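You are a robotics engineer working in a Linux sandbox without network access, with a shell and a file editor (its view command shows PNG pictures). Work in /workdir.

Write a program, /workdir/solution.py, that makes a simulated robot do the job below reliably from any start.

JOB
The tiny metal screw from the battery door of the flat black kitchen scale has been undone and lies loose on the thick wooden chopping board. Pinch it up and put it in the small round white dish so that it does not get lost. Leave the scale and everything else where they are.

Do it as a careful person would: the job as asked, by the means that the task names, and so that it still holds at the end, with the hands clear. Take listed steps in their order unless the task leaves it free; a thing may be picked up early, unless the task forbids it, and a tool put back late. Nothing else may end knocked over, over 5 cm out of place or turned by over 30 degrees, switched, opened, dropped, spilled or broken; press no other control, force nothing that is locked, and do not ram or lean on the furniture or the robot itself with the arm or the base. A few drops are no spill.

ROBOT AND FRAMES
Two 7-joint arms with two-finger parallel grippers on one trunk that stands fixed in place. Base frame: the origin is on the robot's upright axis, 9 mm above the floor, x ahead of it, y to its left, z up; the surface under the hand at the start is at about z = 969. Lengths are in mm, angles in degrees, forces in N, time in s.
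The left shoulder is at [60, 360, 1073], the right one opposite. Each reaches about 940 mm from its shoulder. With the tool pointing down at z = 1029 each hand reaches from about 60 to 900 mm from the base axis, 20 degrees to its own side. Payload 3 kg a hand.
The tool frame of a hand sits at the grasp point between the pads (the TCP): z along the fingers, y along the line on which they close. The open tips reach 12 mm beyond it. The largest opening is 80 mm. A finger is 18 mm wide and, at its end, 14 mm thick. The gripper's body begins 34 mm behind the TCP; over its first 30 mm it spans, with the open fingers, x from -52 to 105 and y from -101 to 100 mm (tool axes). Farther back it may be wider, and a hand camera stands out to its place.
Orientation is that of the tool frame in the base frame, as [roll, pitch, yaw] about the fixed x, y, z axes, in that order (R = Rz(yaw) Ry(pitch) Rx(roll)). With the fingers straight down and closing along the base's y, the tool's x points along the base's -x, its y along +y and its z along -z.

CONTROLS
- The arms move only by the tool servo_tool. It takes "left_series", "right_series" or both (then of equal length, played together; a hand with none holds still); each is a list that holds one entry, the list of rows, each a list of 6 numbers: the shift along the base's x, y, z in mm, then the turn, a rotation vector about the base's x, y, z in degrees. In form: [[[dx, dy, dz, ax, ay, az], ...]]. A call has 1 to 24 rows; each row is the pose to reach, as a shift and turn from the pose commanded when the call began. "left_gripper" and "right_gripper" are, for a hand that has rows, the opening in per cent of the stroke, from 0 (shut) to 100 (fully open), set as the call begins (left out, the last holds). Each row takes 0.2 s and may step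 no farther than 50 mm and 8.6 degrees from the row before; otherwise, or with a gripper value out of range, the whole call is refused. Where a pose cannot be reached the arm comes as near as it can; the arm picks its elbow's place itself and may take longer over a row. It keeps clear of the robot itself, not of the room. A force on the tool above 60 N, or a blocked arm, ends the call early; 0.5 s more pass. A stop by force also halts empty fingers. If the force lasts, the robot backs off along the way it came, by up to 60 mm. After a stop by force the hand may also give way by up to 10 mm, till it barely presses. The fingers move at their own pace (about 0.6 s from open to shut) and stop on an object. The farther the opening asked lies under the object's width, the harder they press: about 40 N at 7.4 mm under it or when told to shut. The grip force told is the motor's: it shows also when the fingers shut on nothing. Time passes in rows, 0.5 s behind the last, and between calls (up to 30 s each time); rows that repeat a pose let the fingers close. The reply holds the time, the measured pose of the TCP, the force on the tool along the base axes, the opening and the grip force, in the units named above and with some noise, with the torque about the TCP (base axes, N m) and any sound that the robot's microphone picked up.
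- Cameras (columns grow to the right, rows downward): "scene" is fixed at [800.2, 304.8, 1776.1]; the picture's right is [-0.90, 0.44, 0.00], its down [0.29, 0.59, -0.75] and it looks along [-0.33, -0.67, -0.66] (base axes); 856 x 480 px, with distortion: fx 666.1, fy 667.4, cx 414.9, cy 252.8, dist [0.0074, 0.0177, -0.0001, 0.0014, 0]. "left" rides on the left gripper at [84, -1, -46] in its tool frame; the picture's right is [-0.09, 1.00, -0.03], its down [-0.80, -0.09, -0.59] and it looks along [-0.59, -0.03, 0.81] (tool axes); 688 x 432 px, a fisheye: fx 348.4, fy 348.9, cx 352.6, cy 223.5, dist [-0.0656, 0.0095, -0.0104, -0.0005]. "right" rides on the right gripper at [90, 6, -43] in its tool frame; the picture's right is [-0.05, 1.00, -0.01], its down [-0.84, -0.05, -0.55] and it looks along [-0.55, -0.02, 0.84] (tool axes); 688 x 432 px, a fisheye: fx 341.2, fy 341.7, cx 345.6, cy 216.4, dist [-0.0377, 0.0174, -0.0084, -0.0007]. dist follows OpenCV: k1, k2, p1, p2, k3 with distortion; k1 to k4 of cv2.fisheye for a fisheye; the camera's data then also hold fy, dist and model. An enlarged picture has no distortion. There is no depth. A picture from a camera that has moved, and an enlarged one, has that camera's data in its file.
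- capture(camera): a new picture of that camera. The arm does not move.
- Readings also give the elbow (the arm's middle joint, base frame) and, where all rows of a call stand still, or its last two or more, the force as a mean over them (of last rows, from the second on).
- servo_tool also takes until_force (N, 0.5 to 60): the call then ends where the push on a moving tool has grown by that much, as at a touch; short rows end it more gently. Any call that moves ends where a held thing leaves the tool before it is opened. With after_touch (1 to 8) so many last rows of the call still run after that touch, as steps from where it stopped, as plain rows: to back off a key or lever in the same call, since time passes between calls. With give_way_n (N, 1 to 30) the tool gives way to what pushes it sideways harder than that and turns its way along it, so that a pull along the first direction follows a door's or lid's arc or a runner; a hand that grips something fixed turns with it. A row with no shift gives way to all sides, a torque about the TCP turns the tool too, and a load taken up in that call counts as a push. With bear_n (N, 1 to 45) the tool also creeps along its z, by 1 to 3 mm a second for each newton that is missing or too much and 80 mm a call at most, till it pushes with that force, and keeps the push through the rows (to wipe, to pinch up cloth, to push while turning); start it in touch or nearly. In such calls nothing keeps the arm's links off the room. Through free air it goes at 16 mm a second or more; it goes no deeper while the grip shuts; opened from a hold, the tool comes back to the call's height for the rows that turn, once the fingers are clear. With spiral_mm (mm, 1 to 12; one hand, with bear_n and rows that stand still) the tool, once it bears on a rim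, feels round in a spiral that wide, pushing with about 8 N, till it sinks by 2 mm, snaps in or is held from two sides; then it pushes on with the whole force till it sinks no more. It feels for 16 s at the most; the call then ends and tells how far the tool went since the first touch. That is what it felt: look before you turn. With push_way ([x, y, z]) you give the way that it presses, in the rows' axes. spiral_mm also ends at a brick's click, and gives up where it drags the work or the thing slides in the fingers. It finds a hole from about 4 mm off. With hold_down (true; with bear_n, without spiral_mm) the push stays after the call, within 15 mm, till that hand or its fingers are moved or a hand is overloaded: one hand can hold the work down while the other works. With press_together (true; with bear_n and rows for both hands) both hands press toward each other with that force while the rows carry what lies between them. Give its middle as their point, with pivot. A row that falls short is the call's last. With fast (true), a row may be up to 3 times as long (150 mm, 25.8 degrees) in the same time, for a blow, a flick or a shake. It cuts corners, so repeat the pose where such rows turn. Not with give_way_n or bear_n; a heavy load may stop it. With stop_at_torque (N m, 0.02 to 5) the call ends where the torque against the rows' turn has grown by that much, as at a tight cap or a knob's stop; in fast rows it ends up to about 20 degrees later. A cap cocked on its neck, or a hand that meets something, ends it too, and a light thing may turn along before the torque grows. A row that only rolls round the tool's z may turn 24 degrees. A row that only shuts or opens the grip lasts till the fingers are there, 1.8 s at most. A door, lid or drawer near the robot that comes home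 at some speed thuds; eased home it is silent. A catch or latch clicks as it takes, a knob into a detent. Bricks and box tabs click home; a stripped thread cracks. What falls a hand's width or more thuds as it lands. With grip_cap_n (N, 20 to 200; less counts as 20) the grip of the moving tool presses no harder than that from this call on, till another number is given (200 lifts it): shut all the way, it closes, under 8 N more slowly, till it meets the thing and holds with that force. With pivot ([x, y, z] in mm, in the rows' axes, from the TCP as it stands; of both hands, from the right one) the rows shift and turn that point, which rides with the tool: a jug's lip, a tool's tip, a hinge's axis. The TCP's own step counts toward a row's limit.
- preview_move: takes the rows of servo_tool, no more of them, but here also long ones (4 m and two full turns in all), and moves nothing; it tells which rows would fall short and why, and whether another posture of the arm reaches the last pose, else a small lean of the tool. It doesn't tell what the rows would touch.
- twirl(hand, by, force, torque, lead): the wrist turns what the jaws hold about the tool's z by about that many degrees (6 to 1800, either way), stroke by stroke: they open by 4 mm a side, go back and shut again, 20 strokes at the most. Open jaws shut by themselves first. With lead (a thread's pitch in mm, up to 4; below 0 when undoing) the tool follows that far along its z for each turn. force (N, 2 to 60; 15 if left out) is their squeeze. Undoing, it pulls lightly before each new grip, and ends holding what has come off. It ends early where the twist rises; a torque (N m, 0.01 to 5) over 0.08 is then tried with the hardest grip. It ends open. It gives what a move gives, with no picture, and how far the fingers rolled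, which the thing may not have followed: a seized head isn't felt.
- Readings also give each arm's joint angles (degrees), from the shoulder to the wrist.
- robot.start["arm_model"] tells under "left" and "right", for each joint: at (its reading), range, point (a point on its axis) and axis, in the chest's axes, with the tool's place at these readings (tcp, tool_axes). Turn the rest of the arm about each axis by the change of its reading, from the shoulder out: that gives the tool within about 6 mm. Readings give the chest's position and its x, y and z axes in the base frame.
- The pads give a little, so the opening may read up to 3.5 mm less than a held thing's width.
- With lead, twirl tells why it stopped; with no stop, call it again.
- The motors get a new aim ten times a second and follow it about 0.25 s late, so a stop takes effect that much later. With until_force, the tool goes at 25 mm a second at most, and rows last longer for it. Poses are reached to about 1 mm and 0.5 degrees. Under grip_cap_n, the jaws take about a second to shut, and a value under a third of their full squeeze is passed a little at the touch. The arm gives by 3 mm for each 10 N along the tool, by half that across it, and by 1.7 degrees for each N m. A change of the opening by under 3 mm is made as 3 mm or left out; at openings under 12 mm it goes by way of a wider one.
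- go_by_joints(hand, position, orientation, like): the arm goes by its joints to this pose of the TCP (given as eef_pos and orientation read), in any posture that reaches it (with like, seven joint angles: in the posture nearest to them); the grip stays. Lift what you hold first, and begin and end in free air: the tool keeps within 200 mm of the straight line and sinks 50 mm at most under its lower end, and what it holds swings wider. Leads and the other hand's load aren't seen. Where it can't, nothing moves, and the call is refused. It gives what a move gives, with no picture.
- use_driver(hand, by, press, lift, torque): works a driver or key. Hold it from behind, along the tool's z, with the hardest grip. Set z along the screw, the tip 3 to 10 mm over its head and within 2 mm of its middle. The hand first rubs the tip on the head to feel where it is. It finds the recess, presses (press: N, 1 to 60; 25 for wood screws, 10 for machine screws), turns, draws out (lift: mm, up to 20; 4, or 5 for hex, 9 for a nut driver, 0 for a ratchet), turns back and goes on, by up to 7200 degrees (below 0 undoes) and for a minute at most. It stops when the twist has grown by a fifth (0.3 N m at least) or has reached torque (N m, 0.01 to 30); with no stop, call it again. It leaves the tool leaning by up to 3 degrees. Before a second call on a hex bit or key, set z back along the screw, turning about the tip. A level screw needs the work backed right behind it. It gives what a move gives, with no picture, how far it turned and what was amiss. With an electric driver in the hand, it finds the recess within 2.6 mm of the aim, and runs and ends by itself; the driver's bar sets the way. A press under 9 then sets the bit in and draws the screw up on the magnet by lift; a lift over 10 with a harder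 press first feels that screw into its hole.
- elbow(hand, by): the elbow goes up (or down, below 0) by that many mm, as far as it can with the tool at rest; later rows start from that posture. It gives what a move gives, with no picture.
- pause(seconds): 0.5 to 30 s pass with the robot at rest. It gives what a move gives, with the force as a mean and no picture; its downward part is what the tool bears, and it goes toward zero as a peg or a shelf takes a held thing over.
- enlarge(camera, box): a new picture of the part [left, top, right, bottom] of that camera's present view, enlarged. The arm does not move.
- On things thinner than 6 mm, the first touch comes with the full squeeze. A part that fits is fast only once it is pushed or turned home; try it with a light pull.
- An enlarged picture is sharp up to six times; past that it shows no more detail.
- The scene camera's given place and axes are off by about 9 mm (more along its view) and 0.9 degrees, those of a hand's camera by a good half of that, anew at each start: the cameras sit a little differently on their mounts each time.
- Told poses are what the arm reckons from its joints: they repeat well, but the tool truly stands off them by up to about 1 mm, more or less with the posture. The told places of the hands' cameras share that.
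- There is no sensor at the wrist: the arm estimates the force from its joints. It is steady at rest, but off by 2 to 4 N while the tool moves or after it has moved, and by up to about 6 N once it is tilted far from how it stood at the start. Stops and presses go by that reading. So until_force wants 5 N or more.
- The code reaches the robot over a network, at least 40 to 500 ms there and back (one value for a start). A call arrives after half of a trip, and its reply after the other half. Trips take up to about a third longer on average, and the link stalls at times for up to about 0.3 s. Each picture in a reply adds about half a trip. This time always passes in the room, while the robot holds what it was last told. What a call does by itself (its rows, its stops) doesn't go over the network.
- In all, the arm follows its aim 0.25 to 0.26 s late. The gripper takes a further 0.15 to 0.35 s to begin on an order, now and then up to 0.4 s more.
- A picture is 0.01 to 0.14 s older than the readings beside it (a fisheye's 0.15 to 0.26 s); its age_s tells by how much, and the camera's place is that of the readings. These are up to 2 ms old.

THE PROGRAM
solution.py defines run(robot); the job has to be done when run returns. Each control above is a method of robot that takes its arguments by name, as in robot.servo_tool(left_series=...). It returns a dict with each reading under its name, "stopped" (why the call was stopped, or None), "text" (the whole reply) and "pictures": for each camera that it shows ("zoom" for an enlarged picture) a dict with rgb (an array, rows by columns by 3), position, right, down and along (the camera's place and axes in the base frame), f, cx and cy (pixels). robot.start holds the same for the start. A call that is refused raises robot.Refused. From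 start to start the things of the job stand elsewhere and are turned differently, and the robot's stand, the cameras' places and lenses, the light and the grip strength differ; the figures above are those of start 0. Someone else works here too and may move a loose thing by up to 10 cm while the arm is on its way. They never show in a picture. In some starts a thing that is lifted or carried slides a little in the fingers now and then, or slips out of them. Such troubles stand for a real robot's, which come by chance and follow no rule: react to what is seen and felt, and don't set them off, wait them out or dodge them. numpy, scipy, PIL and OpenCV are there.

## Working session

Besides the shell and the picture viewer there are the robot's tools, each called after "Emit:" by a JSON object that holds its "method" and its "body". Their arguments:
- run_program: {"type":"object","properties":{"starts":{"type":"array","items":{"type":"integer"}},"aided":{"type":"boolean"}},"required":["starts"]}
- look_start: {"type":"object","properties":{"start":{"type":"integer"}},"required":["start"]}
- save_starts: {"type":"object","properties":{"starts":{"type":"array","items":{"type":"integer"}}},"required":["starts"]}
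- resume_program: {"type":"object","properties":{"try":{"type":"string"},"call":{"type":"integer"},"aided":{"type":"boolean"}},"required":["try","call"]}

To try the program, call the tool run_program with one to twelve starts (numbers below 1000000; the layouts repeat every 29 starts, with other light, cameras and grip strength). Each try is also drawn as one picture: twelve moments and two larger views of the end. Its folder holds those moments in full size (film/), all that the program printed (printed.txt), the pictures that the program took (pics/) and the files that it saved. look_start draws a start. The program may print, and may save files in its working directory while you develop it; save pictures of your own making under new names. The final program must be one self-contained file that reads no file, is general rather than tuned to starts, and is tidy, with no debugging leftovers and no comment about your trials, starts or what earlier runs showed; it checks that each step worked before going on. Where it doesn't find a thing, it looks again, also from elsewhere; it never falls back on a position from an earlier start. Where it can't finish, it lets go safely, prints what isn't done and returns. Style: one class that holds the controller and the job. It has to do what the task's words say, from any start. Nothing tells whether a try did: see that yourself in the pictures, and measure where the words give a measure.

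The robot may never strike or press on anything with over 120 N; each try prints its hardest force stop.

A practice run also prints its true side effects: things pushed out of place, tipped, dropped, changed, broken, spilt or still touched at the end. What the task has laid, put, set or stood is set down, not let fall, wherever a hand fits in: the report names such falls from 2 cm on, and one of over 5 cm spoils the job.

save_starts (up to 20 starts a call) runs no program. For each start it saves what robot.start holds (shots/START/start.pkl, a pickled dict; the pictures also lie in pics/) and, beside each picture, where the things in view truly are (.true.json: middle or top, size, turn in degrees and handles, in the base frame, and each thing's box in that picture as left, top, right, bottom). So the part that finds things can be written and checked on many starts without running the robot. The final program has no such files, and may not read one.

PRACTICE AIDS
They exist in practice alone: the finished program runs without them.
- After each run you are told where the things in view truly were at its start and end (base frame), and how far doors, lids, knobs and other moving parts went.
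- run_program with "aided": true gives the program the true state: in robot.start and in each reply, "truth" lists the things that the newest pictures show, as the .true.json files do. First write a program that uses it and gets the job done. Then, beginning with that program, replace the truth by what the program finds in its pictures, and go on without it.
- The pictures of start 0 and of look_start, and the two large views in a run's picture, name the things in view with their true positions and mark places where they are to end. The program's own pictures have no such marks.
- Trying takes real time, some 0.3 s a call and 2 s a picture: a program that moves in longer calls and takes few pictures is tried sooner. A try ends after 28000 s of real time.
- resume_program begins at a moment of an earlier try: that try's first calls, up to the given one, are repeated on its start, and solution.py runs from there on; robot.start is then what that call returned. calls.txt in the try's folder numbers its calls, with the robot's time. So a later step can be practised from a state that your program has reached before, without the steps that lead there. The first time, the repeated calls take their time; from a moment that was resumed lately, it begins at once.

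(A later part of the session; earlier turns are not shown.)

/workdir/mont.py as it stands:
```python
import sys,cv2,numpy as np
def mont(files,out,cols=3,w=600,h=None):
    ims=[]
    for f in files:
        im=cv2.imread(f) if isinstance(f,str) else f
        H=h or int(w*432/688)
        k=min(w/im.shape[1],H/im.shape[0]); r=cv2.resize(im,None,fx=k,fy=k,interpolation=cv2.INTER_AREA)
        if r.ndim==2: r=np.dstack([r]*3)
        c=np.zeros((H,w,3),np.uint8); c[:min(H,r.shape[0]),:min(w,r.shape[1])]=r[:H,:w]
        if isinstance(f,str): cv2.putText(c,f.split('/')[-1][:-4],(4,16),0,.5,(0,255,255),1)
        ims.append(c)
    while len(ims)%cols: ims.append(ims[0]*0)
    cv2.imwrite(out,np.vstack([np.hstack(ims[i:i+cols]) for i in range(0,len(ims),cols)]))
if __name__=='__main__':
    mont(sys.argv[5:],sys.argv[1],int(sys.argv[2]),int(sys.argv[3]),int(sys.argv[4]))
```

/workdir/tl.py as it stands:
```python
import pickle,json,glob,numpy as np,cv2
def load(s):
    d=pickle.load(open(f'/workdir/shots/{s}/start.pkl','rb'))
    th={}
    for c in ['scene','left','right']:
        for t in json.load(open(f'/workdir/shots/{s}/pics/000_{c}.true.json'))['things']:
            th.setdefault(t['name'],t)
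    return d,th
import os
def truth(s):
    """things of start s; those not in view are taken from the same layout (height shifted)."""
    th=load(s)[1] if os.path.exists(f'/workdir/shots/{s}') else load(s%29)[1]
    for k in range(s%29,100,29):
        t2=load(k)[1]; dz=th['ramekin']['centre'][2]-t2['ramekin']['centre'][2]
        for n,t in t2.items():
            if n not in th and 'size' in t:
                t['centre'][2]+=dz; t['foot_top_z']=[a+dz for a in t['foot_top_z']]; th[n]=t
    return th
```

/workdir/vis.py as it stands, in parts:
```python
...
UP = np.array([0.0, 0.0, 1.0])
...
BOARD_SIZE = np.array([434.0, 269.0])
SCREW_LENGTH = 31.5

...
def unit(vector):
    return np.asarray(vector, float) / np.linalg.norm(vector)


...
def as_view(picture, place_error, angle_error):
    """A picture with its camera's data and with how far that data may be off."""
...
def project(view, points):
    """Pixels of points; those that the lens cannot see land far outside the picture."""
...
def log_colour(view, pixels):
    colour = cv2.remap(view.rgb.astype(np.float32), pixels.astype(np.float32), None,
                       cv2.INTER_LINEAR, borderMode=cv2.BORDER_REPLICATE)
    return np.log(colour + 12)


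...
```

```bash
cd /workdir && cat >> vis.py <<'E'


# ---------------------------------------------------------------------------------------------
# Setting a hand camera right by its own finger pads
# ---------------------------------------------------------------------------------------------

def remounted(view, tool_axes, mount):
    """The view with its camera shifted (mm) and turned (degrees) along the tool's axes."""
    turn = Rotation.from_rotvec(tool_axes @ mount[3:], degrees=True).as_matrix()
    return Record(**{**vars(view), "place": view.place + tool_axes @ mount[:3],
                     "axes": view.axes @ turn.T})


def pad_outline(opening):
    """Tool-frame points on the edges of the pads' dark sides, and the way out of the pad."""
    x, thickness, back, tip = PAD_FACE
    share = np.linspace(0.08, 0.92, 8)
    points, outward = [], []
    for side in (-1, 1):
        for s in share:
            points += [[x, side * (opening / 2 + thickness), back + s * (tip - back)],
                       [x, side * (opening / 2 + (0.2 + 0.8 * s) * thickness), tip],
                       [x, side * (opening / 2 + (0.2 + 0.8 * s) * thickness), back]]
            outward += [[0, side, 0], [0, 0, 1], [0, 0, -1]]
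    return np.array(points), np.array(outward)


def fit_mount(shots):
    """The correction of a camera's mount that puts the pads where the pictures show them."""
    def contrast(shifts, roll, step):
        total = 0.0
        for view, position, axes, opening in shots:
            points, outward = pad_outline(opening)
            points = Rotation.from_rotvec(roll, degrees=True).apply(points - hub) + hub
            grey = [log_colour(view, project(view, position + (
                points + way * step * outward + shifts[:, None]) @ axes.T)).mean(axis=2)
                for way in (1, -1)]
            rise = np.tanh((grey[0] - grey[1]) / 0.6)
            total = total + np.where(outward[:, 2] < 0, np.abs(rise) / 2, rise).mean(axis=1)
        return total / len(shots)

    view, position, axes, _ = shots[0]
    camera = (view.place - position) @ axes
    hub = np.array([PAD_FACE[0], 0.0, PAD_FACE[3]])
    sight = unit(hub - camera)
    basis = np.array([2 * sight, [0, 1, 0], np.cross(sight, [0, 1, 0])])
    shift, roll = np.zeros(3), 0.0
    for pitch, count, rolls in ((0.9, 14, [0.0]), (0.3, 4, [-0.6, -0.3, 0.0, 0.3, 0.6]),
                                (0.1, 3, [-0.2, -0.1, 0.0, 0.1, 0.2])):
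        ticks = pitch * np.arange(-count, count + 1)
        shifts = shift + np.array(list(itertools.product(ticks[abs(ticks) < 7], ticks, ticks))) @ basis
        scores = np.array([contrast(shifts, sight * (roll + r), max(pitch, 0.5)) for r in rolls])
        i, j = np.unravel_index((scores - 3e-4 * (shifts ** 2).sum(axis=1)).argmax(), scores.shape)
        shift, roll = shifts[j], roll + rolls[i]
    true_place = Rotation.from_rotvec(-roll * sight, degrees=True).apply(camera - shift - hub) + hub
    return np.r_[true_place - camera, -roll * sight], scores[i, j]
E
sed -i 's/^SCREW_LENGTH = 31.5/SCREW_LENGTH = 31.5\n\n# The side of a finger pad that faces the camera: its tool x, thickness, and z at back and tip.\nPAD_FACE = (8.7, 9.5, -5.7, 12.0)/' vis.py
cat > t4.py <<'E'
from tl import *; from vis import *; import time,sys
from mont import mont
from multiprocessing import Pool
cv2.setNumThreads(1)
def f(a):
    s,h=a; d,_=load(s); v=as_view(d['pictures'][h],4,.5); p=np.array(d[h+'_eef_pos']); R=Rotation.from_euler('xyz',d[h+'_orientation'],degrees=True).as_matrix()
    m,sc=fit_mount([(v,p,R,d[h+'_opening'])]); v2=remounted(v,R,m)
    pts=p+pad_outline(d[h+'_opening'])[0]@R.T; ims=[]
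    for k in (slice(0,24),slice(24,48)):
        uv=project(v2,pts[k]); c=uv.mean(0); M=np.array([[2.5,0,120-2.5*c[0]],[0,2.5,110-2.5*c[1]]])
        im=cv2.warpAffine(v.rgb[...,::-1],M,(240,240),flags=cv2.INTER_CUBIC)
        for q in uv: cv2.circle(im,tuple(np.round(M@[*q,1]).astype(int)),1,(0,255,0),-1)
        ims.append(im)
    return np.r_[s,m,sc],np.hstack(ims)
if __name__=='__main__':
    with Pool(2) as p: out=p.map(f,[(s,h) for s in range(100) for h in('left','right')])
    A=np.array([o[0] for o in out])
    np.set_printoptions(precision=2,suppress=True,linewidth=150)
    print(np.percentile(A,[0,5,25,50,75,95,100],axis=0)); print(A.mean(0),A.std(0))
    o=np.argsort(A[:,-1]); mont([out[i][1] for i in list(o[:8])+list(o[100:104])],'v/a.png',4,480,240)
E
export OMP_NUM_THREADS=1 OPENBLAS_NUM_THREADS=1; time python3 t4.py
```

```text
[[  0.   -10.65  -8.19 -10.56  -0.57  -0.06  -0.49   0.32]
 [  4.95  -5.48  -4.52  -5.82  -0.41  -0.02  -0.36   0.4 ]
 [ 24.75  -2.01  -1.6   -2.49  -0.16  -0.01  -0.18   0.46]
 [ 49.5    0.47   0.     0.37   0.08   0.    -0.06   0.51]
 [ 74.25   3.7    2.54   4.28   0.24   0.01   0.12   0.55]
 [ 94.05   7.49   5.6    8.91   0.5    0.02   0.3    0.6 ]
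 [ 99.    10.53   8.3   15.2    0.66   0.04   0.42   0.62]]
[49.5   0.71  0.32  1.04  0.05 -0.   -0.04  0.51] [28.87  4.    3.08  4.87  0.28  0.01  0.21  0.06]
real	0m16.767s
user	0m29.049s
sys	0m2.691s
```

View /workdir/v/a.png

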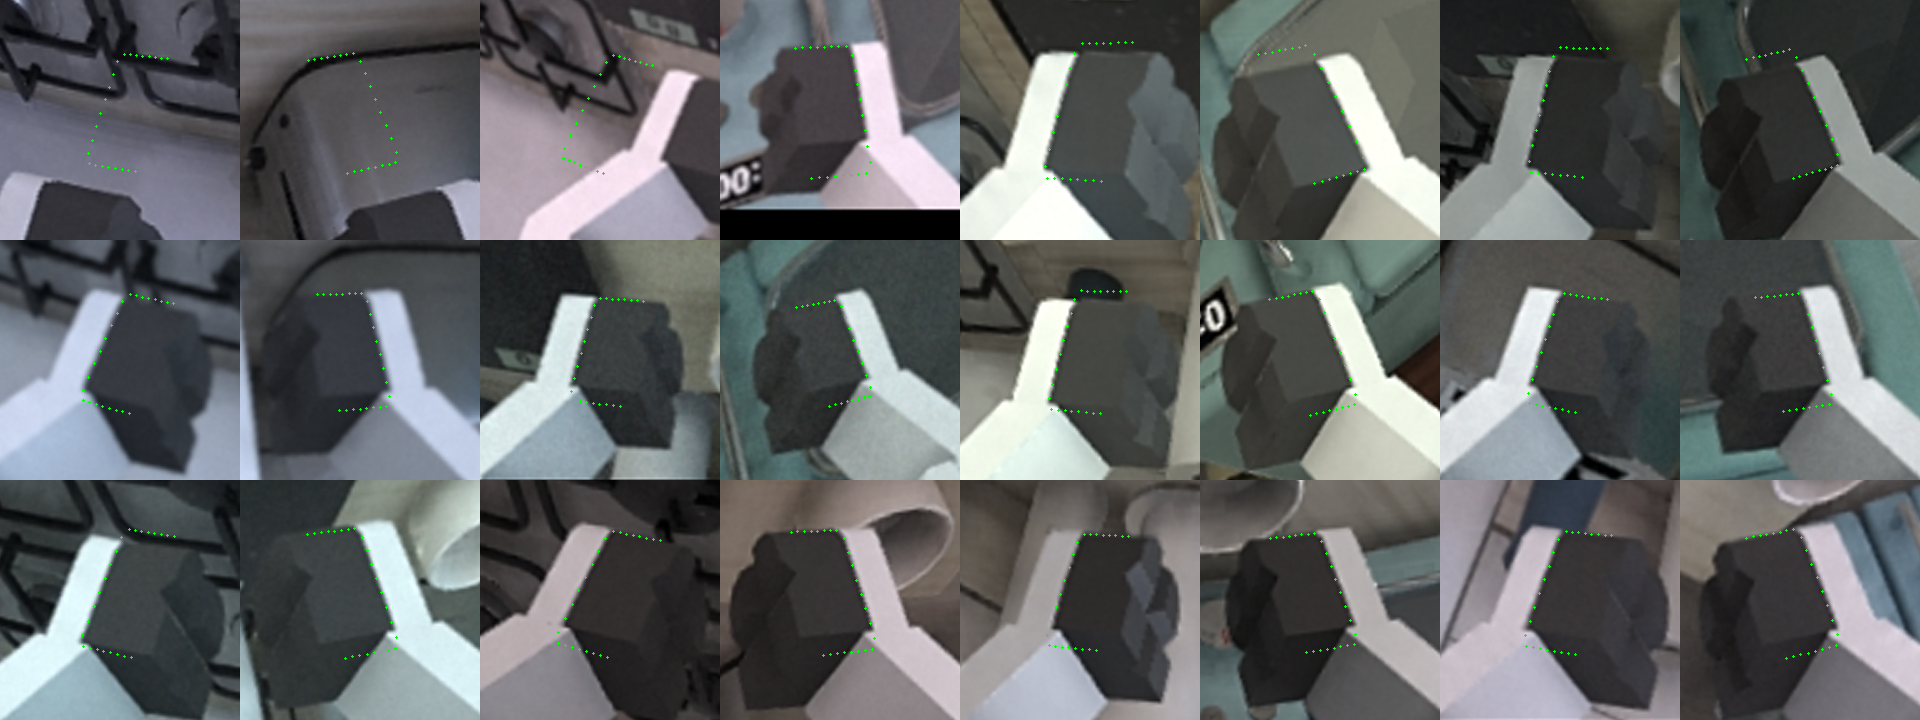

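```bash
cd /workdir && python3 - <<'E'
s=open('vis.py').read()
a=s.index('def pad_outline'); 
s=s[:a]+'''def finger_outline(opening):
    """Tool-frame points on the edges that the camera sees of the finger ends.

    With each point come the way across its edge and whether that way surely leads from dark to
    light, as it does from the pad to the white finger.
    """
    x, pad, back, tip = PAD_FACE
    edges = []
    for side, share in itertools.product((-1, 1), np.linspace(0.1, 0.9, 5)):
        z = back + share * (tip - back)
        for y, height, way, lighter in (
                (pad, z, [0, side, 0], True), (pad, z + 1.5, [0, side, 0], True),
                (FINGER_END, z, [0, side, 0], False),
                (pad * (0.3 + 0.7 * share), tip, UP, False),
                (pad + share * (FINGER_END - pad), tip, UP, False)):
            edges.append(([x, side * (opening / 2 + y), height], way, lighter))
    return map(np.array, zip(*edges))


def fit_mount(shots):
    """The correction of a camera's mount that puts the fingers where its pictures show them.

    Each shot is a view, the tool's position and axes, and the opening. Also gives the fit's score.
    """
    camera = (shots[0][0].place - shots[0][1]) @ shots[0][2]
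    hub = np.array([PAD_FACE[0], 0.0, PAD_FACE[3]])
    sight = unit(hub - camera)
    basis = np.array([2 * sight, [0, 1, 0], np.cross(sight, [0, 1, 0])])

    def rolled(points, angle):
        return Rotation.from_rotvec(angle * sight, degrees=True).apply(points - hub) + hub

    def contrast(shot, shifts, roll, width):
        view, position, axes, opening = shot
        points, ways, lighter = finger_outline(opening)
        points = position + (rolled(points, roll) + shifts[:, None]) @ axes.T
        before, after = (log_colour(view, project(view, points + step * ways @ axes.T))
                         for step in (-width, width))
        rise = np.tanh((after - before).mean(axis=2) / 0.6)
        return np.where(lighter, rise, np.abs(rise)).mean(axis=1)

    shift, roll = np.zeros(3), 0.0
    for pitch, count, roll_step in ((1.3, 16, 0.0), (0.4, 4, 0.3), (0.12, 3, 0.1)):
        ticks = pitch * np.arange(-count, count + 1)
        grid = np.array(list(itertools.product(ticks[np.abs(ticks) < 10], ticks, ticks)))
        shifts, rolls = shift + grid @ basis, np.unique(roll + roll_step * np.arange(-2, 3))
        scores = np.mean([[contrast(shot, shifts, angle, max(pitch, 0.4)) for angle in rolls]
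                          for shot in shots], axis=0)
        i, j = np.unravel_index(scores.argmax(), scores.shape)
        roll, shift = rolls[i], shifts[j]
    return np.r_[rolled(camera - shift, -roll) - camera, -roll * sight], scores[i, j]
'''
s=s.replace("PAD_FACE = (8.7, 9.5, -5.7, 12.0)","PAD_FACE = (8.7, 9.5, -5.6, 11.0)\nFINGER_END = 14.0")
open('vis.py','w').write(s)
t=open('t4.py').read().replace("pad_outline(d[h+'_opening'])[0]","next(finger_outline(d[h+'_opening']))").replace("(slice(0,24),slice(24,48))","(slice(0,25),slice(25,50))").replace("list(o[:8])+list(o[100:104])","list(o[:7])+list(o[100:101])")
open('t4.py','w').write(t)
E
export OMP_NUM_THREADS=1 OPENBLAS_NUM_THREADS=1; time python3 t4.py
cat > solution.py <<'E'
import numpy as np, pickle
from scipy.spatial.transform import Rotation as Rot
LOG=[]; TXT=[]
def down(yaw):
    return Rot.from_euler('z',yaw,degrees=True).as_matrix()@np.diag([-1.,1,-1])
def hd(a): return np.array([np.cos(np.radians(a)),np.sin(np.radians(a))])
class X:
    def __init__(s,robot):
        s.r=robot; s.last=robot.start; s.cmd={h:s.pose(h) for h in('left','right')}; s.th={}; s.note('start',robot.start)
    def note(s,tag,L):
        for t in L.get('truth',[]): s.th[t['name']]=t
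        LOG.append((tag,L,{k:v for k,v in s.last.items() if k not in('pictures',)},dict(s.th)))
    def pose(s,h):
        return np.array(s.last[h+'_eef_pos']),Rot.from_euler('xyz',s.last[h+'_orientation'],degrees=True).as_matrix()
    def move(s,h,p,R,grip=None,step=30,hold=1,**kw):
        p=np.array(p,float); p0,R0=s.cmd[h]; d=p-p0; w=Rot.from_matrix(R@R0.T).as_rotvec(degrees=True)
        n=int(min(24-hold,max(1,np.ceil(np.linalg.norm(d)/step),np.ceil(np.linalg.norm(w)/8))))
        rows=[list(map(float,np.r_[d,w]*min(1,(i+1)/n))) for i in range(n+hold)]
        a={h+'_series':[rows]}
        if grip is not None:a[h+'_gripper']=grip/0.8
        L=s.last=s.r.servo_tool(**a,**kw)
        e=s.pose(h)[0]-p
        s.cmd[h]=s.pose(h) if L['stopped'] or np.linalg.norm(e)>3 else (p,R)
        TXT.append(' '.join(map(str,[L['clock'],np.round(p,1),'err',np.round(e,1),np.round(Rot.from_matrix(s.pose(h)[1]@R.T).as_rotvec(degrees=True),1),'F',L[h+'_wrist_force'],'o',L[h+'_opening'],L[h+'_grip_force'],L['stopped'],[k for k in L if 'leant' in k or 'sound' in k]])))
        s.note('move',L)
        return L
    def cap(s,c,tag):
        L=s.r.capture(camera=c); s.note(tag,L); TXT.append(f"  {tag} {s.th['screw']['centre']} {s.th['screw']['yaw']} {s.th['screw']['tilt']} dish {s.th['ramekin']['centre']}"); return L
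def reach(sh,p,R):
    z=R[:,2]; q=p-207*z-sh; a=q@z
    return np.hypot(a,np.linalg.norm(q-a*z)-88)
def lean(sh,p,yaw):
    p=np.array(p,float); r=(p-sh)[:2]; r/=np.linalg.norm(r)
    for t in range(0,30,2):
        R=Rot.from_rotvec(np.array([r[1],-r[0],0])*t,degrees=True).as_matrix()@down(yaw)
        if reach(sh,p,R)<706: break
    return p,R
def run(robot):
    try: job(robot)
    finally:
        pickle.dump(LOG,open('log.pkl','wb')); open('txt.txt','w').write('\n'.join(TXT)+'\n')
def job(robot):
    import sys; sys.path.insert(0,'/workdir')
    x=X(robot); th=x.th
    C=lambda n:np.array(th[n]['centre'])
    S=C('screw'); D=C('ramekin'); zb=th['ramekin']['foot_top_z'][0]; zr=th['ramekin']['foot_top_z'][1]
    h,o=('left','right') if S[1]>0 else ('right','left')
    SH={'left':np.array([60,360,1073.]),'right':np.array([60,-360,1073.])}; sh=SH[h]
    p,R=x.cmd[o]; r=(p-SH[o])[:2]; n=np.linalg.norm(r)
    if n>430: x.move(o,[*(SH[o][:2]+r/n*400),p[2]],R)
    r=(D-sh)[:2]; n=np.linalg.norm(r); r/=n; az=np.degrees(np.arctan2(r[1],r[0]))
    gate=sh[:2]+r*max(310,n-380); z0=x.cmd[h][0][2]
    x.move(h,[*gate,z0],down(az),hold=2); pic=x.cap(h,'gate')['pictures'][h]
    for c,pic in ((h,pic),('scene',robot.start['pictures']['scene'])):
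        ring=np.array([[*(D[:2]+hd(a)*190),zb] for a in range(0,360,20)])
        q=(ring-pic['position'])@np.array([pic['right'],pic['down'],pic['along']]).T
        rr=np.hypot(q[:,0],q[:,1]); t=np.arctan2(rr,q[:,2]); uv=q[:,:2]*((np.tan(t) if c=='scene' else t)/rr)[:,None]*pic['f']+[pic['cx'],pic['cy']]
        uv=np.clip(uv,0,np.array(pic['rgb'].shape[1::-1])-1)
        x.note('zoom_'+c,robot.enlarge(camera=c,box=[int(a) for a in np.r_[uv.min(0),uv.max(0)]]))
    x.move(h,[*gate,zb+170],down(az),hold=2); x.cap(h,'gate2')
    x.move(h,[*gate,zb+90],down(az))
    x.move(h,*lean(sh,[*(D[:2]-r*100),zb+88],az),hold=2); x.cap(h,'survey')
    for att in range(3):
        S=C('screw'); D=C('ramekin')
        yaw=az+(th['screw']['yaw']+90-az+90)%180-90
        x.move(h,[*S[:2],zb+85],down(yaw),hold=2,grip=80); x.cap(h,'hover')
        if np.linalg.norm(C('screw')-S)>3: continue
        D=C('ramekin'); rel=(D-S)[:2]
        if abs(rel@hd(yaw))<(70 if zr-zb>44 else 58) and abs(rel@hd(yaw+90))<(150 if zr-zb>44 else 85):
            TXT.append('too near'); 
            x.move(h,[*S[:2],zb+85],down(az+(yaw-az)%180-90),hold=2); x.cap(h,'hover')
            x.move(h,*lean(sh,[*(D[:2]-r*10),zr+22],az),hold=2,grip=4); x.cap(h,'overdish')
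            return
        x.move(h,[*S[:2],zb+35],down(yaw),grip=20,hold=3); x.cap(h,'low')
        if np.linalg.norm(C('screw')-S)>3: continue
        x.move(h,[*S[:2],zb+18],down(yaw),step=5,until_force=7)
        x.move(h,[*S[:2],zb+7],down(yaw),step=1,hold=0,until_force=6)
        p=x.pose(h)[0]
        x.move(h,p-[0,0,.5],down(yaw),grip=0,hold=3)
        x.move(h,[*p[:2],zr+22],down(yaw),hold=2,step=15); x.cap(h,'held')
        for k in range(3):
            D=C('ramekin')
            p,R=lean(sh,[*(D[:2]-r*6),zr+22],az)
            x.move(h,p,R,hold=2,step=20); x.cap(h,'overdish')
            if np.linalg.norm(C('ramekin')-D)<3: break
        if np.linalg.norm(C('screw')-p)>20: TXT.append('LOST'); continue
        x.move(h,[*p[:2],zb+26],R,step=5,until_force=7)
        x.move(h,[*p[:2],zb+10],R,step=1,hold=0,until_force=6)
        p=x.pose(h)[0]; TXT.append(f'floor touch {p[2]-12-zb:.1f} rim {zr-zb} lean {np.degrees(np.arccos(-R[2,2])):.0f}')
        x.move(h,p+[0,0,1.5],R,hold=0)
        x.move(h,p+[0,0,1.5],R,grip=12,hold=3); x.cap(h,'down')
        x.move(h,*lean(sh,[*p[:2],zb+88],az),hold=2,step=15); x.cap(h,'after')
        x.move(h,*lean(sh,[*(D[:2]-r*25+hd(az+75)*30),zb+88],az+75),hold=2,step=15); x.cap(h,'after2')
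        return
E
```

```text
[[  0.   -11.12  -8.52 -11.92  -0.67  -0.03  -0.48   0.51]
 [  4.95  -6.21  -4.47  -6.84  -0.41  -0.02  -0.36   0.57]
 [ 24.75  -2.6   -1.56  -2.97  -0.16  -0.01  -0.17   0.62]
 [ 49.5    0.03  -0.07   0.78   0.08   0.    -0.06   0.67]
 [ 74.25   3.28   2.5    3.98   0.24   0.     0.11   0.7 ]
 [ 94.05   7.13   5.47   8.83   0.48   0.02   0.29   0.75]
 [ 99.    15.82   7.99  20.27   0.65   0.04   0.47   0.79]]
[49.5   0.28  0.34  0.48  0.05 -0.   -0.04  0.66] [28.87  4.26  3.03  5.16  0.27  0.01  0.19  0.06]
real	0m18.239s
user	0m31.443s
sys	0m3.503s
```

View /workdir/v/a.png

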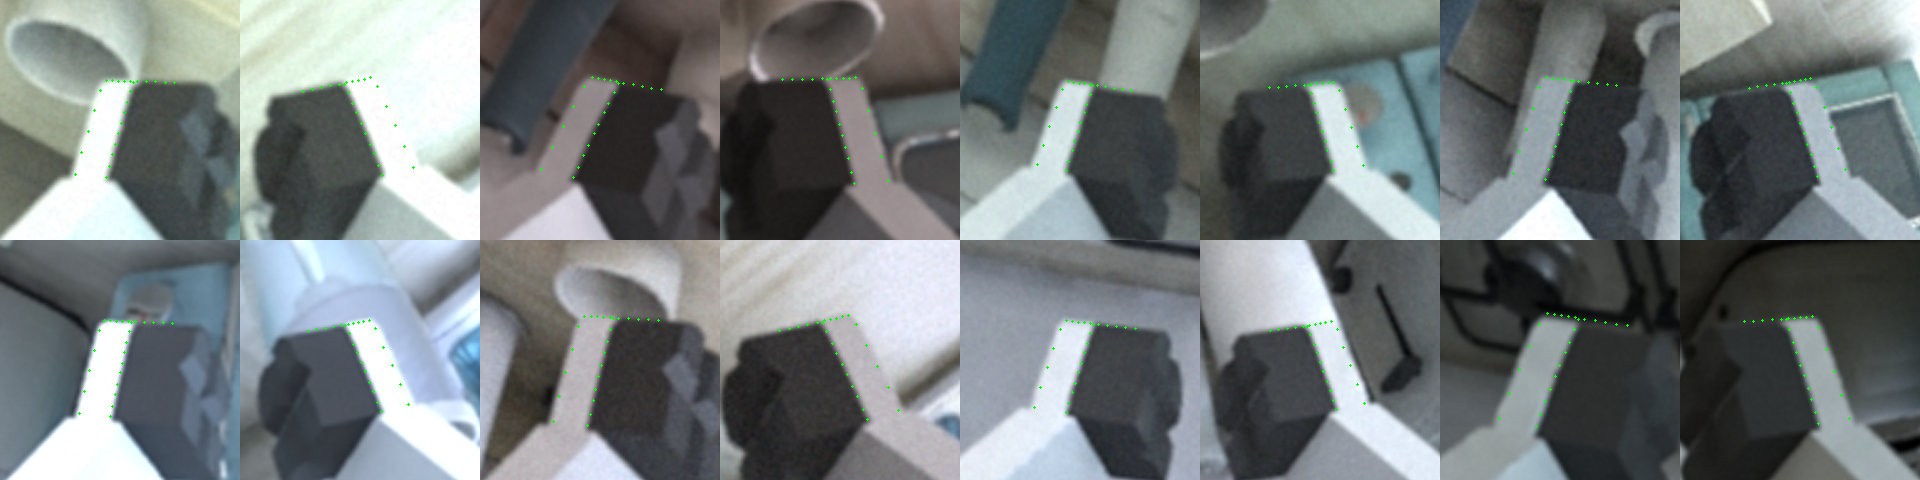

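Emit:
{"method": "run_program", "body": {"starts": [1,3,11], "aided": true}}

```text
start 1: the program ran to its end; ended at 38 s after 30 calls; force stops 0; side effects: none; picture: runs/008_start1/film.png
truly, at the start (base frame, mm): screw middle [717.0, -156.0, 928.0], turned -84.0 degrees; ramekin middle [857.0, -194.0, 946.0], turned 3.0 degrees; kitchen scale middle [649.0, -323.0, 933.0], turned 41.0 degrees; kitchen scale tare button middle [734.0, -350.0, 943.0], slid to -0.0 (shut 0.0, open 2.0); chopping board middle [717.0, -258.0, 898.0], turned -139.0 degrees; microwave door middle [937.0, 139.0, 1002.0], turned to 0.0 degrees (shut 0.0, open 100.0)
truly, at the end (base frame, mm): screw middle [804.0, -146.0, 931.0], turned -78.0 degrees; ramekin middle [810.0, -143.0, 946.0], turned 2.0 degrees; microwave start button middle [966.0, -99.0, 1012.0], slid to -0.0 (shut 0.0, open 2.0); chopping board middle [717.0, -258.0, 898.0], turned -139.0 degrees; microwave stop button middle [959.0, -61.0, 1012.0], slid to -0.0 (shut 0.0, open 2.0); microwave time dial middle [954.0, -81.0, 941.0], turned to 0.0 degrees (shut 0.0, open 240.0); kitchen scale tare button middle [734.0, -350.0, 943.0], slid to -0.0 (shut 0.0, open 2.0); kitchen scale middle [649.0, -323.0, 933.0], turned 41.0 degrees; microwave door middle [937.0, 139.0, 1002.0], turned to 0.0 degrees (shut 0.0, open 100.0); toaster lever middle [1032.0, -342.0, 994.0], slid to -0.0 (shut 0.0, open 74.0); toaster middle [1051.0, -320.0, 963.0], turned -40.0 degrees; microwave middle [1087.0, 112.0, 996.0], turned -80.0 degrees; kitchen roll middle [865.0, -478.0, 988.0], turned -125.0 degrees; kitchen roll stand middle [865.0, -478.0, 1016.0], turned -125.0 degrees; speaker stand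 middle [1087.0, 112.0, 1187.0], turned -80.0 degrees; speaker middle [1074.0, 144.0, 1150.0], turned -80.0 degrees
truly, parts that move: kitchen scale tare button slides from 0 (shut) to 2 (open) mm: -0 at the start, -0 to -0 on the way, -0 at the end; microwave door turns from 0 (shut) to 100 (open) degrees: 0 at the start, 0 to 0 on the way, 0 at the end; oven mode dial turns from 0 (shut) to 270 (open) degrees: 0 at the start, 0 to 0 on the way, 0 at the end; microwave start button slides from 0 (shut) to 2 (open) mm: -0 at the start, -0 to -0 on the way, -0 at the end; microwave time dial turns from 0 (shut) to 240 (open) degrees: 0 at the start, 0 to 0 on the way, 0 at the end; microwave stop button slides from 0 (shut) to 2 (open) mm: -0 at the start, -0 to -0 on the way, -0 at the end; toaster lever slides from 0 (shut) to 74 (open) mm: -0 at the start, -0 to -0 on the way, -0 at the end; salt mill button slides from 0 (shut) to 2 (open) mm: -0 at the start, -0 to -0 on the way, -0 at the end

start 3: the program ran to its end; ended at 44 s after 30 calls; force stops 0; side effects: none; picture: runs/008_start3/film.png
truly, at the start (base frame, mm): screw middle [349.0, 289.0, 1038.0], turned -58.0 degrees; ramekin middle [482.0, 297.0, 1058.0], turned 48.0 degrees; microwave stop button middle [470.0, 538.0, 1130.0], slid to -0.0 (shut 0.0, open 2.0); speaker middle [422.0, 792.0, 1283.0], turned -40.0 degrees; speaker stand middle [457.0, 775.0, 1323.0], turned -40.0 degrees; microwave start button middle [503.0, 511.0, 1130.0], slid to -0.0 (shut 0.0, open 2.0); microwave door middle [310.0, 691.0, 1120.0], turned to 0.0 degrees (shut 0.0, open 100.0); kitchen scale middle [420.0, 113.0, 1044.0], turned 90.0 degrees; kitchen scale tare button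 middle [504.0, 164.0, 1054.0], slid to -0.0 (shut 0.0, open 2.0); microwave time dial middle [481.0, 518.0, 1052.0], turned to 0.0 degrees (shut 0.0, open 240.0); microwave middle [456.0, 775.0, 1113.0], turned -40.0 degrees; pepper mill button middle [717.0, -34.0, 1153.0], slid to -0.0 (shut 0.0, open 2.0); chopping board middle [415.0, 216.0, 1005.0], turned -90.0 degrees; lid middle [783.0, 589.0, 1277.0], turned -98.0 degrees; electric pepper mill middle [717.0, -34.0, 1063.0], turned -89.0 degrees; salt mill button middle [807.0, 51.0, 1153.0], slid to -0.0 (shut 0.0, open 2.0)
truly, at the end (base frame, mm): screw middle [476.0, 299.0, 1042.0], turned -99.0 degrees; ramekin middle [482.0, 297.0, 1058.0], turned 48.0 degrees; chopping board middle [415.0, 216.0, 1005.0], turned -90.0 degrees; kitchen scale tare button middle [504.0, 164.0, 1054.0], slid to -0.0 (shut 0.0, open 2.0); microwave start button middle [503.0, 511.0, 1130.0], slid to -0.0 (shut 0.0, open 2.0); microwave time dial middle [481.0, 518.0, 1052.0], turned to 0.0 degrees (shut 0.0, open 240.0); microwave stop button middle [470.0, 538.0, 1130.0], slid to -0.0 (shut 0.0, open 2.0); kitchen scale middle [420.0, 113.0, 1044.0], turned 90.0 degrees; toaster cancel button middle [698.0, 255.0, 1016.0], slid to -0.0 (shut 0.0, open 2.0); toaster lever middle [730.0, 351.0, 1111.0], slid to -0.0 (shut 0.0, open 81.0); toaster middle [731.0, 384.0, 1077.0], turned 0.0 degrees; toaster browning dial middle [762.0, 250.0, 1016.0], turned to 100.0 degrees (shut 0.0, open 250.0); kitchen roll middle [762.0, 154.0, 1104.0], turned -31.0 degrees; kitchen roll stand middle [762.0, 154.0, 1134.0], turned -31.0 degrees; microwave door middle [310.0, 691.0, 1120.0], turned to 0.0 degrees (shut 0.0, open 100.0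); toaster cord middle [838.0, 472.0, 1046.0]
truly, parts that move: microwave stop button slides from 0 (shut) to 2 (open) mm: -0 at the start, -0 to -0 on the way, -0 at the end; microwave start button slides from 0 (shut) to 2 (open) mm: -0 at the start, -0 to -0 on the way, -0 at the end; microwave door turns from 0 (shut) to 100 (open) degrees: 0 at the start, 0 to 0 on the way, 0 at the end; kitchen scale tare button slides from 0 (shut) to 2 (open) mm: -0 at the start, -0 to -0 on the way, -0 at the end; microwave time dial turns from 0 (shut) to 240 (open) degrees: 0 at the start, 0 to 0 on the way, 0 at the end; pepper mill button slides from 0 (shut) to 2 (open) mm: -0 at the start, -0 to -0 on the way, -0 at the end; salt mill button slides from 0 (shut) to 2 (open) mm: -0 at the start, -0 to -0 on the way, -0 at the end; toaster lever slides from 0 (shut) to 81 (open) mm: -0 at the start, -0 to -0 on the way, -0 at the end

start 11: the program ran to its end; ended at 48 s after 30 calls; force stops 0; side effects: none; picture: runs/008_start11/film.png
truly, at the start (base frame, mm): screw middle [648.0, -255.0, 917.0], turned 16.0 degrees; ramekin middle [734.0, -170.0, 934.0], turned -31.0 degrees; kitchen scale middle [597.0, -386.0, 922.0], turned 40.0 degrees; kitchen scale tare button middle [679.0, -414.0, 931.0], slid to -0.0 (shut 0.0, open 2.0)
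truly, at the end (base frame, mm): screw middle [729.0, -171.0, 920.0], turned 107.0 degrees; ramekin middle [734.0, -170.0, 934.0], turned -31.0 degrees; chopping board middle [664.0, -325.0, 887.0], turned -140.0 degrees; microwave start button middle [978.0, -123.0, 998.0], slid to -0.0 (shut 0.0, open 2.0); microwave stop button middle [974.0, -86.0, 998.0], slid to -0.0 (shut 0.0, open 2.0); microwave time dial middle [968.0, -105.0, 929.0], turned to 0.0 degrees (shut 0.0, open 240.0); kitchen scale middle [597.0, -386.0, 922.0], turned 40.0 degrees; kitchen scale tare button middle [679.0, -414.0, 931.0], slid to -0.0 (shut 0.0, open 2.0); kitchen roll middle [870.0, -438.0, 975.0], turned -123.0 degrees; kitchen roll stand middle [870.0, -438.0, 1001.0], turned -123.0 degrees; microwave door middle [968.0, 109.0, 989.0], turned to 0.0 degrees (shut 0.0, open 100.0); toaster lever middle [1023.0, -363.0, 981.0], slid to -0.0 (shut 0.0, open 71.0); toaster middle [1043.0, -343.0, 951.0], turned -45.0 degrees; toaster browning dial middle [980.0, -446.0, 897.0], turned to 100.0 degrees (shut 0.0, open 250.0)
truly, parts that move: kitchen scale tare button slides from 0 (shut) to 2 (open) mm: -0 at the start, -0 to -0 on the way, -0 at the end; oven mode dial turns from 0 (shut) to 270 (open) degrees: 0 at the start, 0 to 0 on the way, 0 at the end; microwave start button slides from 0 (shut) to 2 (open) mm: -0 at the start, -0 to -0 on the way, -0 at the end; microwave time dial turns from 0 (shut) to 240 (open) degrees: 0 at the start, 0 to 0 on the way, 0 at the end; microwave stop button slides from 0 (shut) to 2 (open) mm: -0 at the start, -0 to -0 on the way, -0 at the end; toaster lever slides from 0 (shut) to 71 (open) mm: -0 at the start, -0 to -0 on the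 way, -0 at the end; toaster browning dial turns from 0 (shut) to 250 (open) degrees: 100 at the start, 100 to 100 on the way, 100 at the end; toaster cancel button slides from 0 (shut) to 2 (open) mm: -0 at the start, -0 to -0 on the way, -0 at the end
```

```bash
cd /workdir; sed 's/the force on the tool changed.*got/FORCE/' runs/008_start1/txt.txt | cut -c1-170; for s in 3 11; do grep -A3 -E 'low' runs/008_start$s/txt.txt | sed 's/the force on the tool changed.*got/FORCE/'| cut -c1-170;  grep -E 'floor|held|LOST|leant' runs/008_start$s/txt.txt; done
```

```text
2.2 [ 423.1  192.1 1225.3] err [-0.3  0.1  0. ] [ 0.  -0.1 -0. ] F [1.1, -0.6, 0.8] o 79.9 0.1 None []
3.6 [ 485.  -271.5 1203.8] err [-0.2  0.2  0. ] [0. 0. 0.] F [1.5, -0.1, -1.3] o 79.9 0.0 None []
  gate [717.0, -156.0, 928.0] -84.0 2 dish [857.0, -194.0, 946.0]
5.9 [ 485.  -271.5 1095. ] err [0.3 0.1 0.3] [0. 0. 0.] F [0.8, 0.7, -0.6] o 79.9 0.0 None []
  gate2 [717.0, -156.0, 928.0] -84.0 2 dish [857.0, -194.0, 946.0]
7.5 [ 485.  -271.5 1015. ] err [ 0.2  0.3 -0.1] [0. 0. 0.] F [1.0, -0.2, -0.5] o 79.9 0.0 None []
10.4 [ 759.1 -214.4 1013. ] err [-0.1  0.3 -0.4] [-0.   0.1  0. ] F [0.5, -0.4, -0.5] o 79.9 0.1 None []
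  survey [717.0, -154.0, 928.0] -84.0 30 dish [810.0, -143.0, 946.0]
12.2 [ 717. -154. 1010.] err [-0.2  0.2  0.6] [ 0.1 -0.1  0. ] F [1.3, 0.6, -1.0] o 79.9 0.1 None []
  hover [717.0, -154.0, 928.0] -84.0 30 dish [810.0, -143.0, 946.0]
13.9 [ 717. -154.  960.] err [0.  0.1 0.2] [0.1 0.  0. ] F [0.1, 0.2, -2.4] o 20.2 0.2 None []
  low [717.0, -154.0, 928.0] -84.0 30 dish [810.0, -143.0, 946.0]
15.7 [ 717. -154.  943.] err [ 0.1  0.1 -0.1] [0.1 0.  0. ] F [-0.3, 0.5, -1.1] o 20.2 0.0 None []
18.4 [ 717. -154.  932.] err [0.2 0.  5. ] [0. 0. 0.] F [0.8, 0.9, -0.2] o 20.2 0.1 stopped in row 11 (right hand): FORCE []
20.2 [ 717.2 -154.   936.5] err [ 0.1 -0.1  0.5] [0. 0. 0.] F [1.1, 0.4, 2.4] o 2.2 56.1 None []
21.9 [ 717.2 -154.   990. ] err [-0.4 -0.1 -0.3] [0.1 0.  0. ] F [1.7, -0.3, -1.9] o 2.2 56.4 None []
  held [717.0, -153.0, 980.0] -85.0 31 dish [810.0, -143.0, 946.0]
24.1 [ 804.1 -144.2  990. ] err [-0.2  0.3  0.3] [ 0.   0.  -0.1] F [0.7, 0.0, -0.2] o 2.2 56.0 None []
  overdish [804.0, -143.0, 981.0] -79.0 31 dish [810.0, -143.0, 946.0]
26.6 [ 804.1 -144.2  951. ] err [-0.2 -0.1 -0.3] [ 0.   0.  -0.1] F [0.2, 0.4, 0.0] o 2.2 56.1 None []
30.3 [ 804.1 -144.2  935. ] err [0.2 0.2 5.6] [ 0.   0.  -0.1] F [-1.4, 0.3, -0.6] o 2.2 56.2 stopped in row 15 (right hand): FORCE []
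floor touch 3.6 rim 43.0 lean 0
31.1 [ 804.3 -144.   942.1] err [ 0.   0.  -0.4] [ 0.   0.  -0.1] F [0.5, 0.8, -0.9] o 2.2 55.7 None []
32.7 [ 804.3 -144.   942.1] err [-0.1  0.  -0.3] [ 0.   0.  -0.1] F [0.4, 0.7, -0.6] o 12.2 0.0 None []
  down [804.0, -146.0, 931.0] -78.0 30 dish [810.0, -143.0, 946.0]
34.8 [ 804.3 -144.  1013. ] err [-0.7 -0.3 -0.5] [ 0.   0.  -0.1] F [-0.1, 0.3, -1.2] o 12.2 0.1 None []
  after [804.0, -146.0, 931.0] -78.0 30 dish [810.0, -143.0, 946.0]
37.9 [ 787.2 -118.1 1013. ] err [-1.1 -0.1 -0.4] [-0.2 -0.1 -0.1] F [1.2, 1.4, -0.4] o 12.2 0.1 None []
  after2 [804.0, -146.0, 931.0] -78.0 30 dish [810.0, -143.0, 946.0]
  low [349.0, 289.0, 1038.0] -58.0 2 dish [482.0, 297.0, 1058.0]
18.1 [ 349.  289. 1052.] err [ 0.1 -0.4  0.3] [-0.1  0.   0. ] F [0.7, -2.0, 2.0] o 19.6 0.0 None []
20.6 [ 349.  289. 1041.] err [ 0.1 -0.1  5.3] [-0.1  0.1  0. ] F [-0.7, -1.8, 2.2] o 19.6 0.5 stopped in row 9 (left hand): FORCE []
22.2 [ 349.1  288.9 1045.8] err [0.  0.  0.5] [-0.1  0.1  0. ] F [-0.6, -2.1, 2.1] o 2.5 51.7 None []
  held [349.0, 289.0, 1095.0] -59.0 30 dish [482.0, 297.0, 1058.0]
floor touch 4.8 rim 48.0 lean 0
  low [648.0, -255.0, 917.0] 16.0 2 dish [734.0, -170.0, 934.0]
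21.5 [ 648. -255.  931.] err [0.  0.3 0.1] [0.1 0.1 0.2] F [-0.9, 0.2, 0.2] o 20.5 0.0 None []
24.3 [ 648. -255.  920.] err [0.6 0.4 6.1] [-0.   0.1  0.1] F [-1.3, -0.3, -0.2] o 20.5 0.0 stopped in row 10 (right hand): FORCE []
26.0 [ 648.6 -254.6  925.6] err [-0.4 -0.4  0.5] [0.1 0.1 0.1] F [-1.1, 0.1, 1.8] o 2.1 48.1 None []
  held [648.0, -255.0, 968.0] 17.0 30 dish [734.0, -170.0, 934.0]
floor touch 5.0 rim 43.0 lean 0
```

```bash
cd /workdir && cp solution.py aided.py
```

```text
(no output)
```

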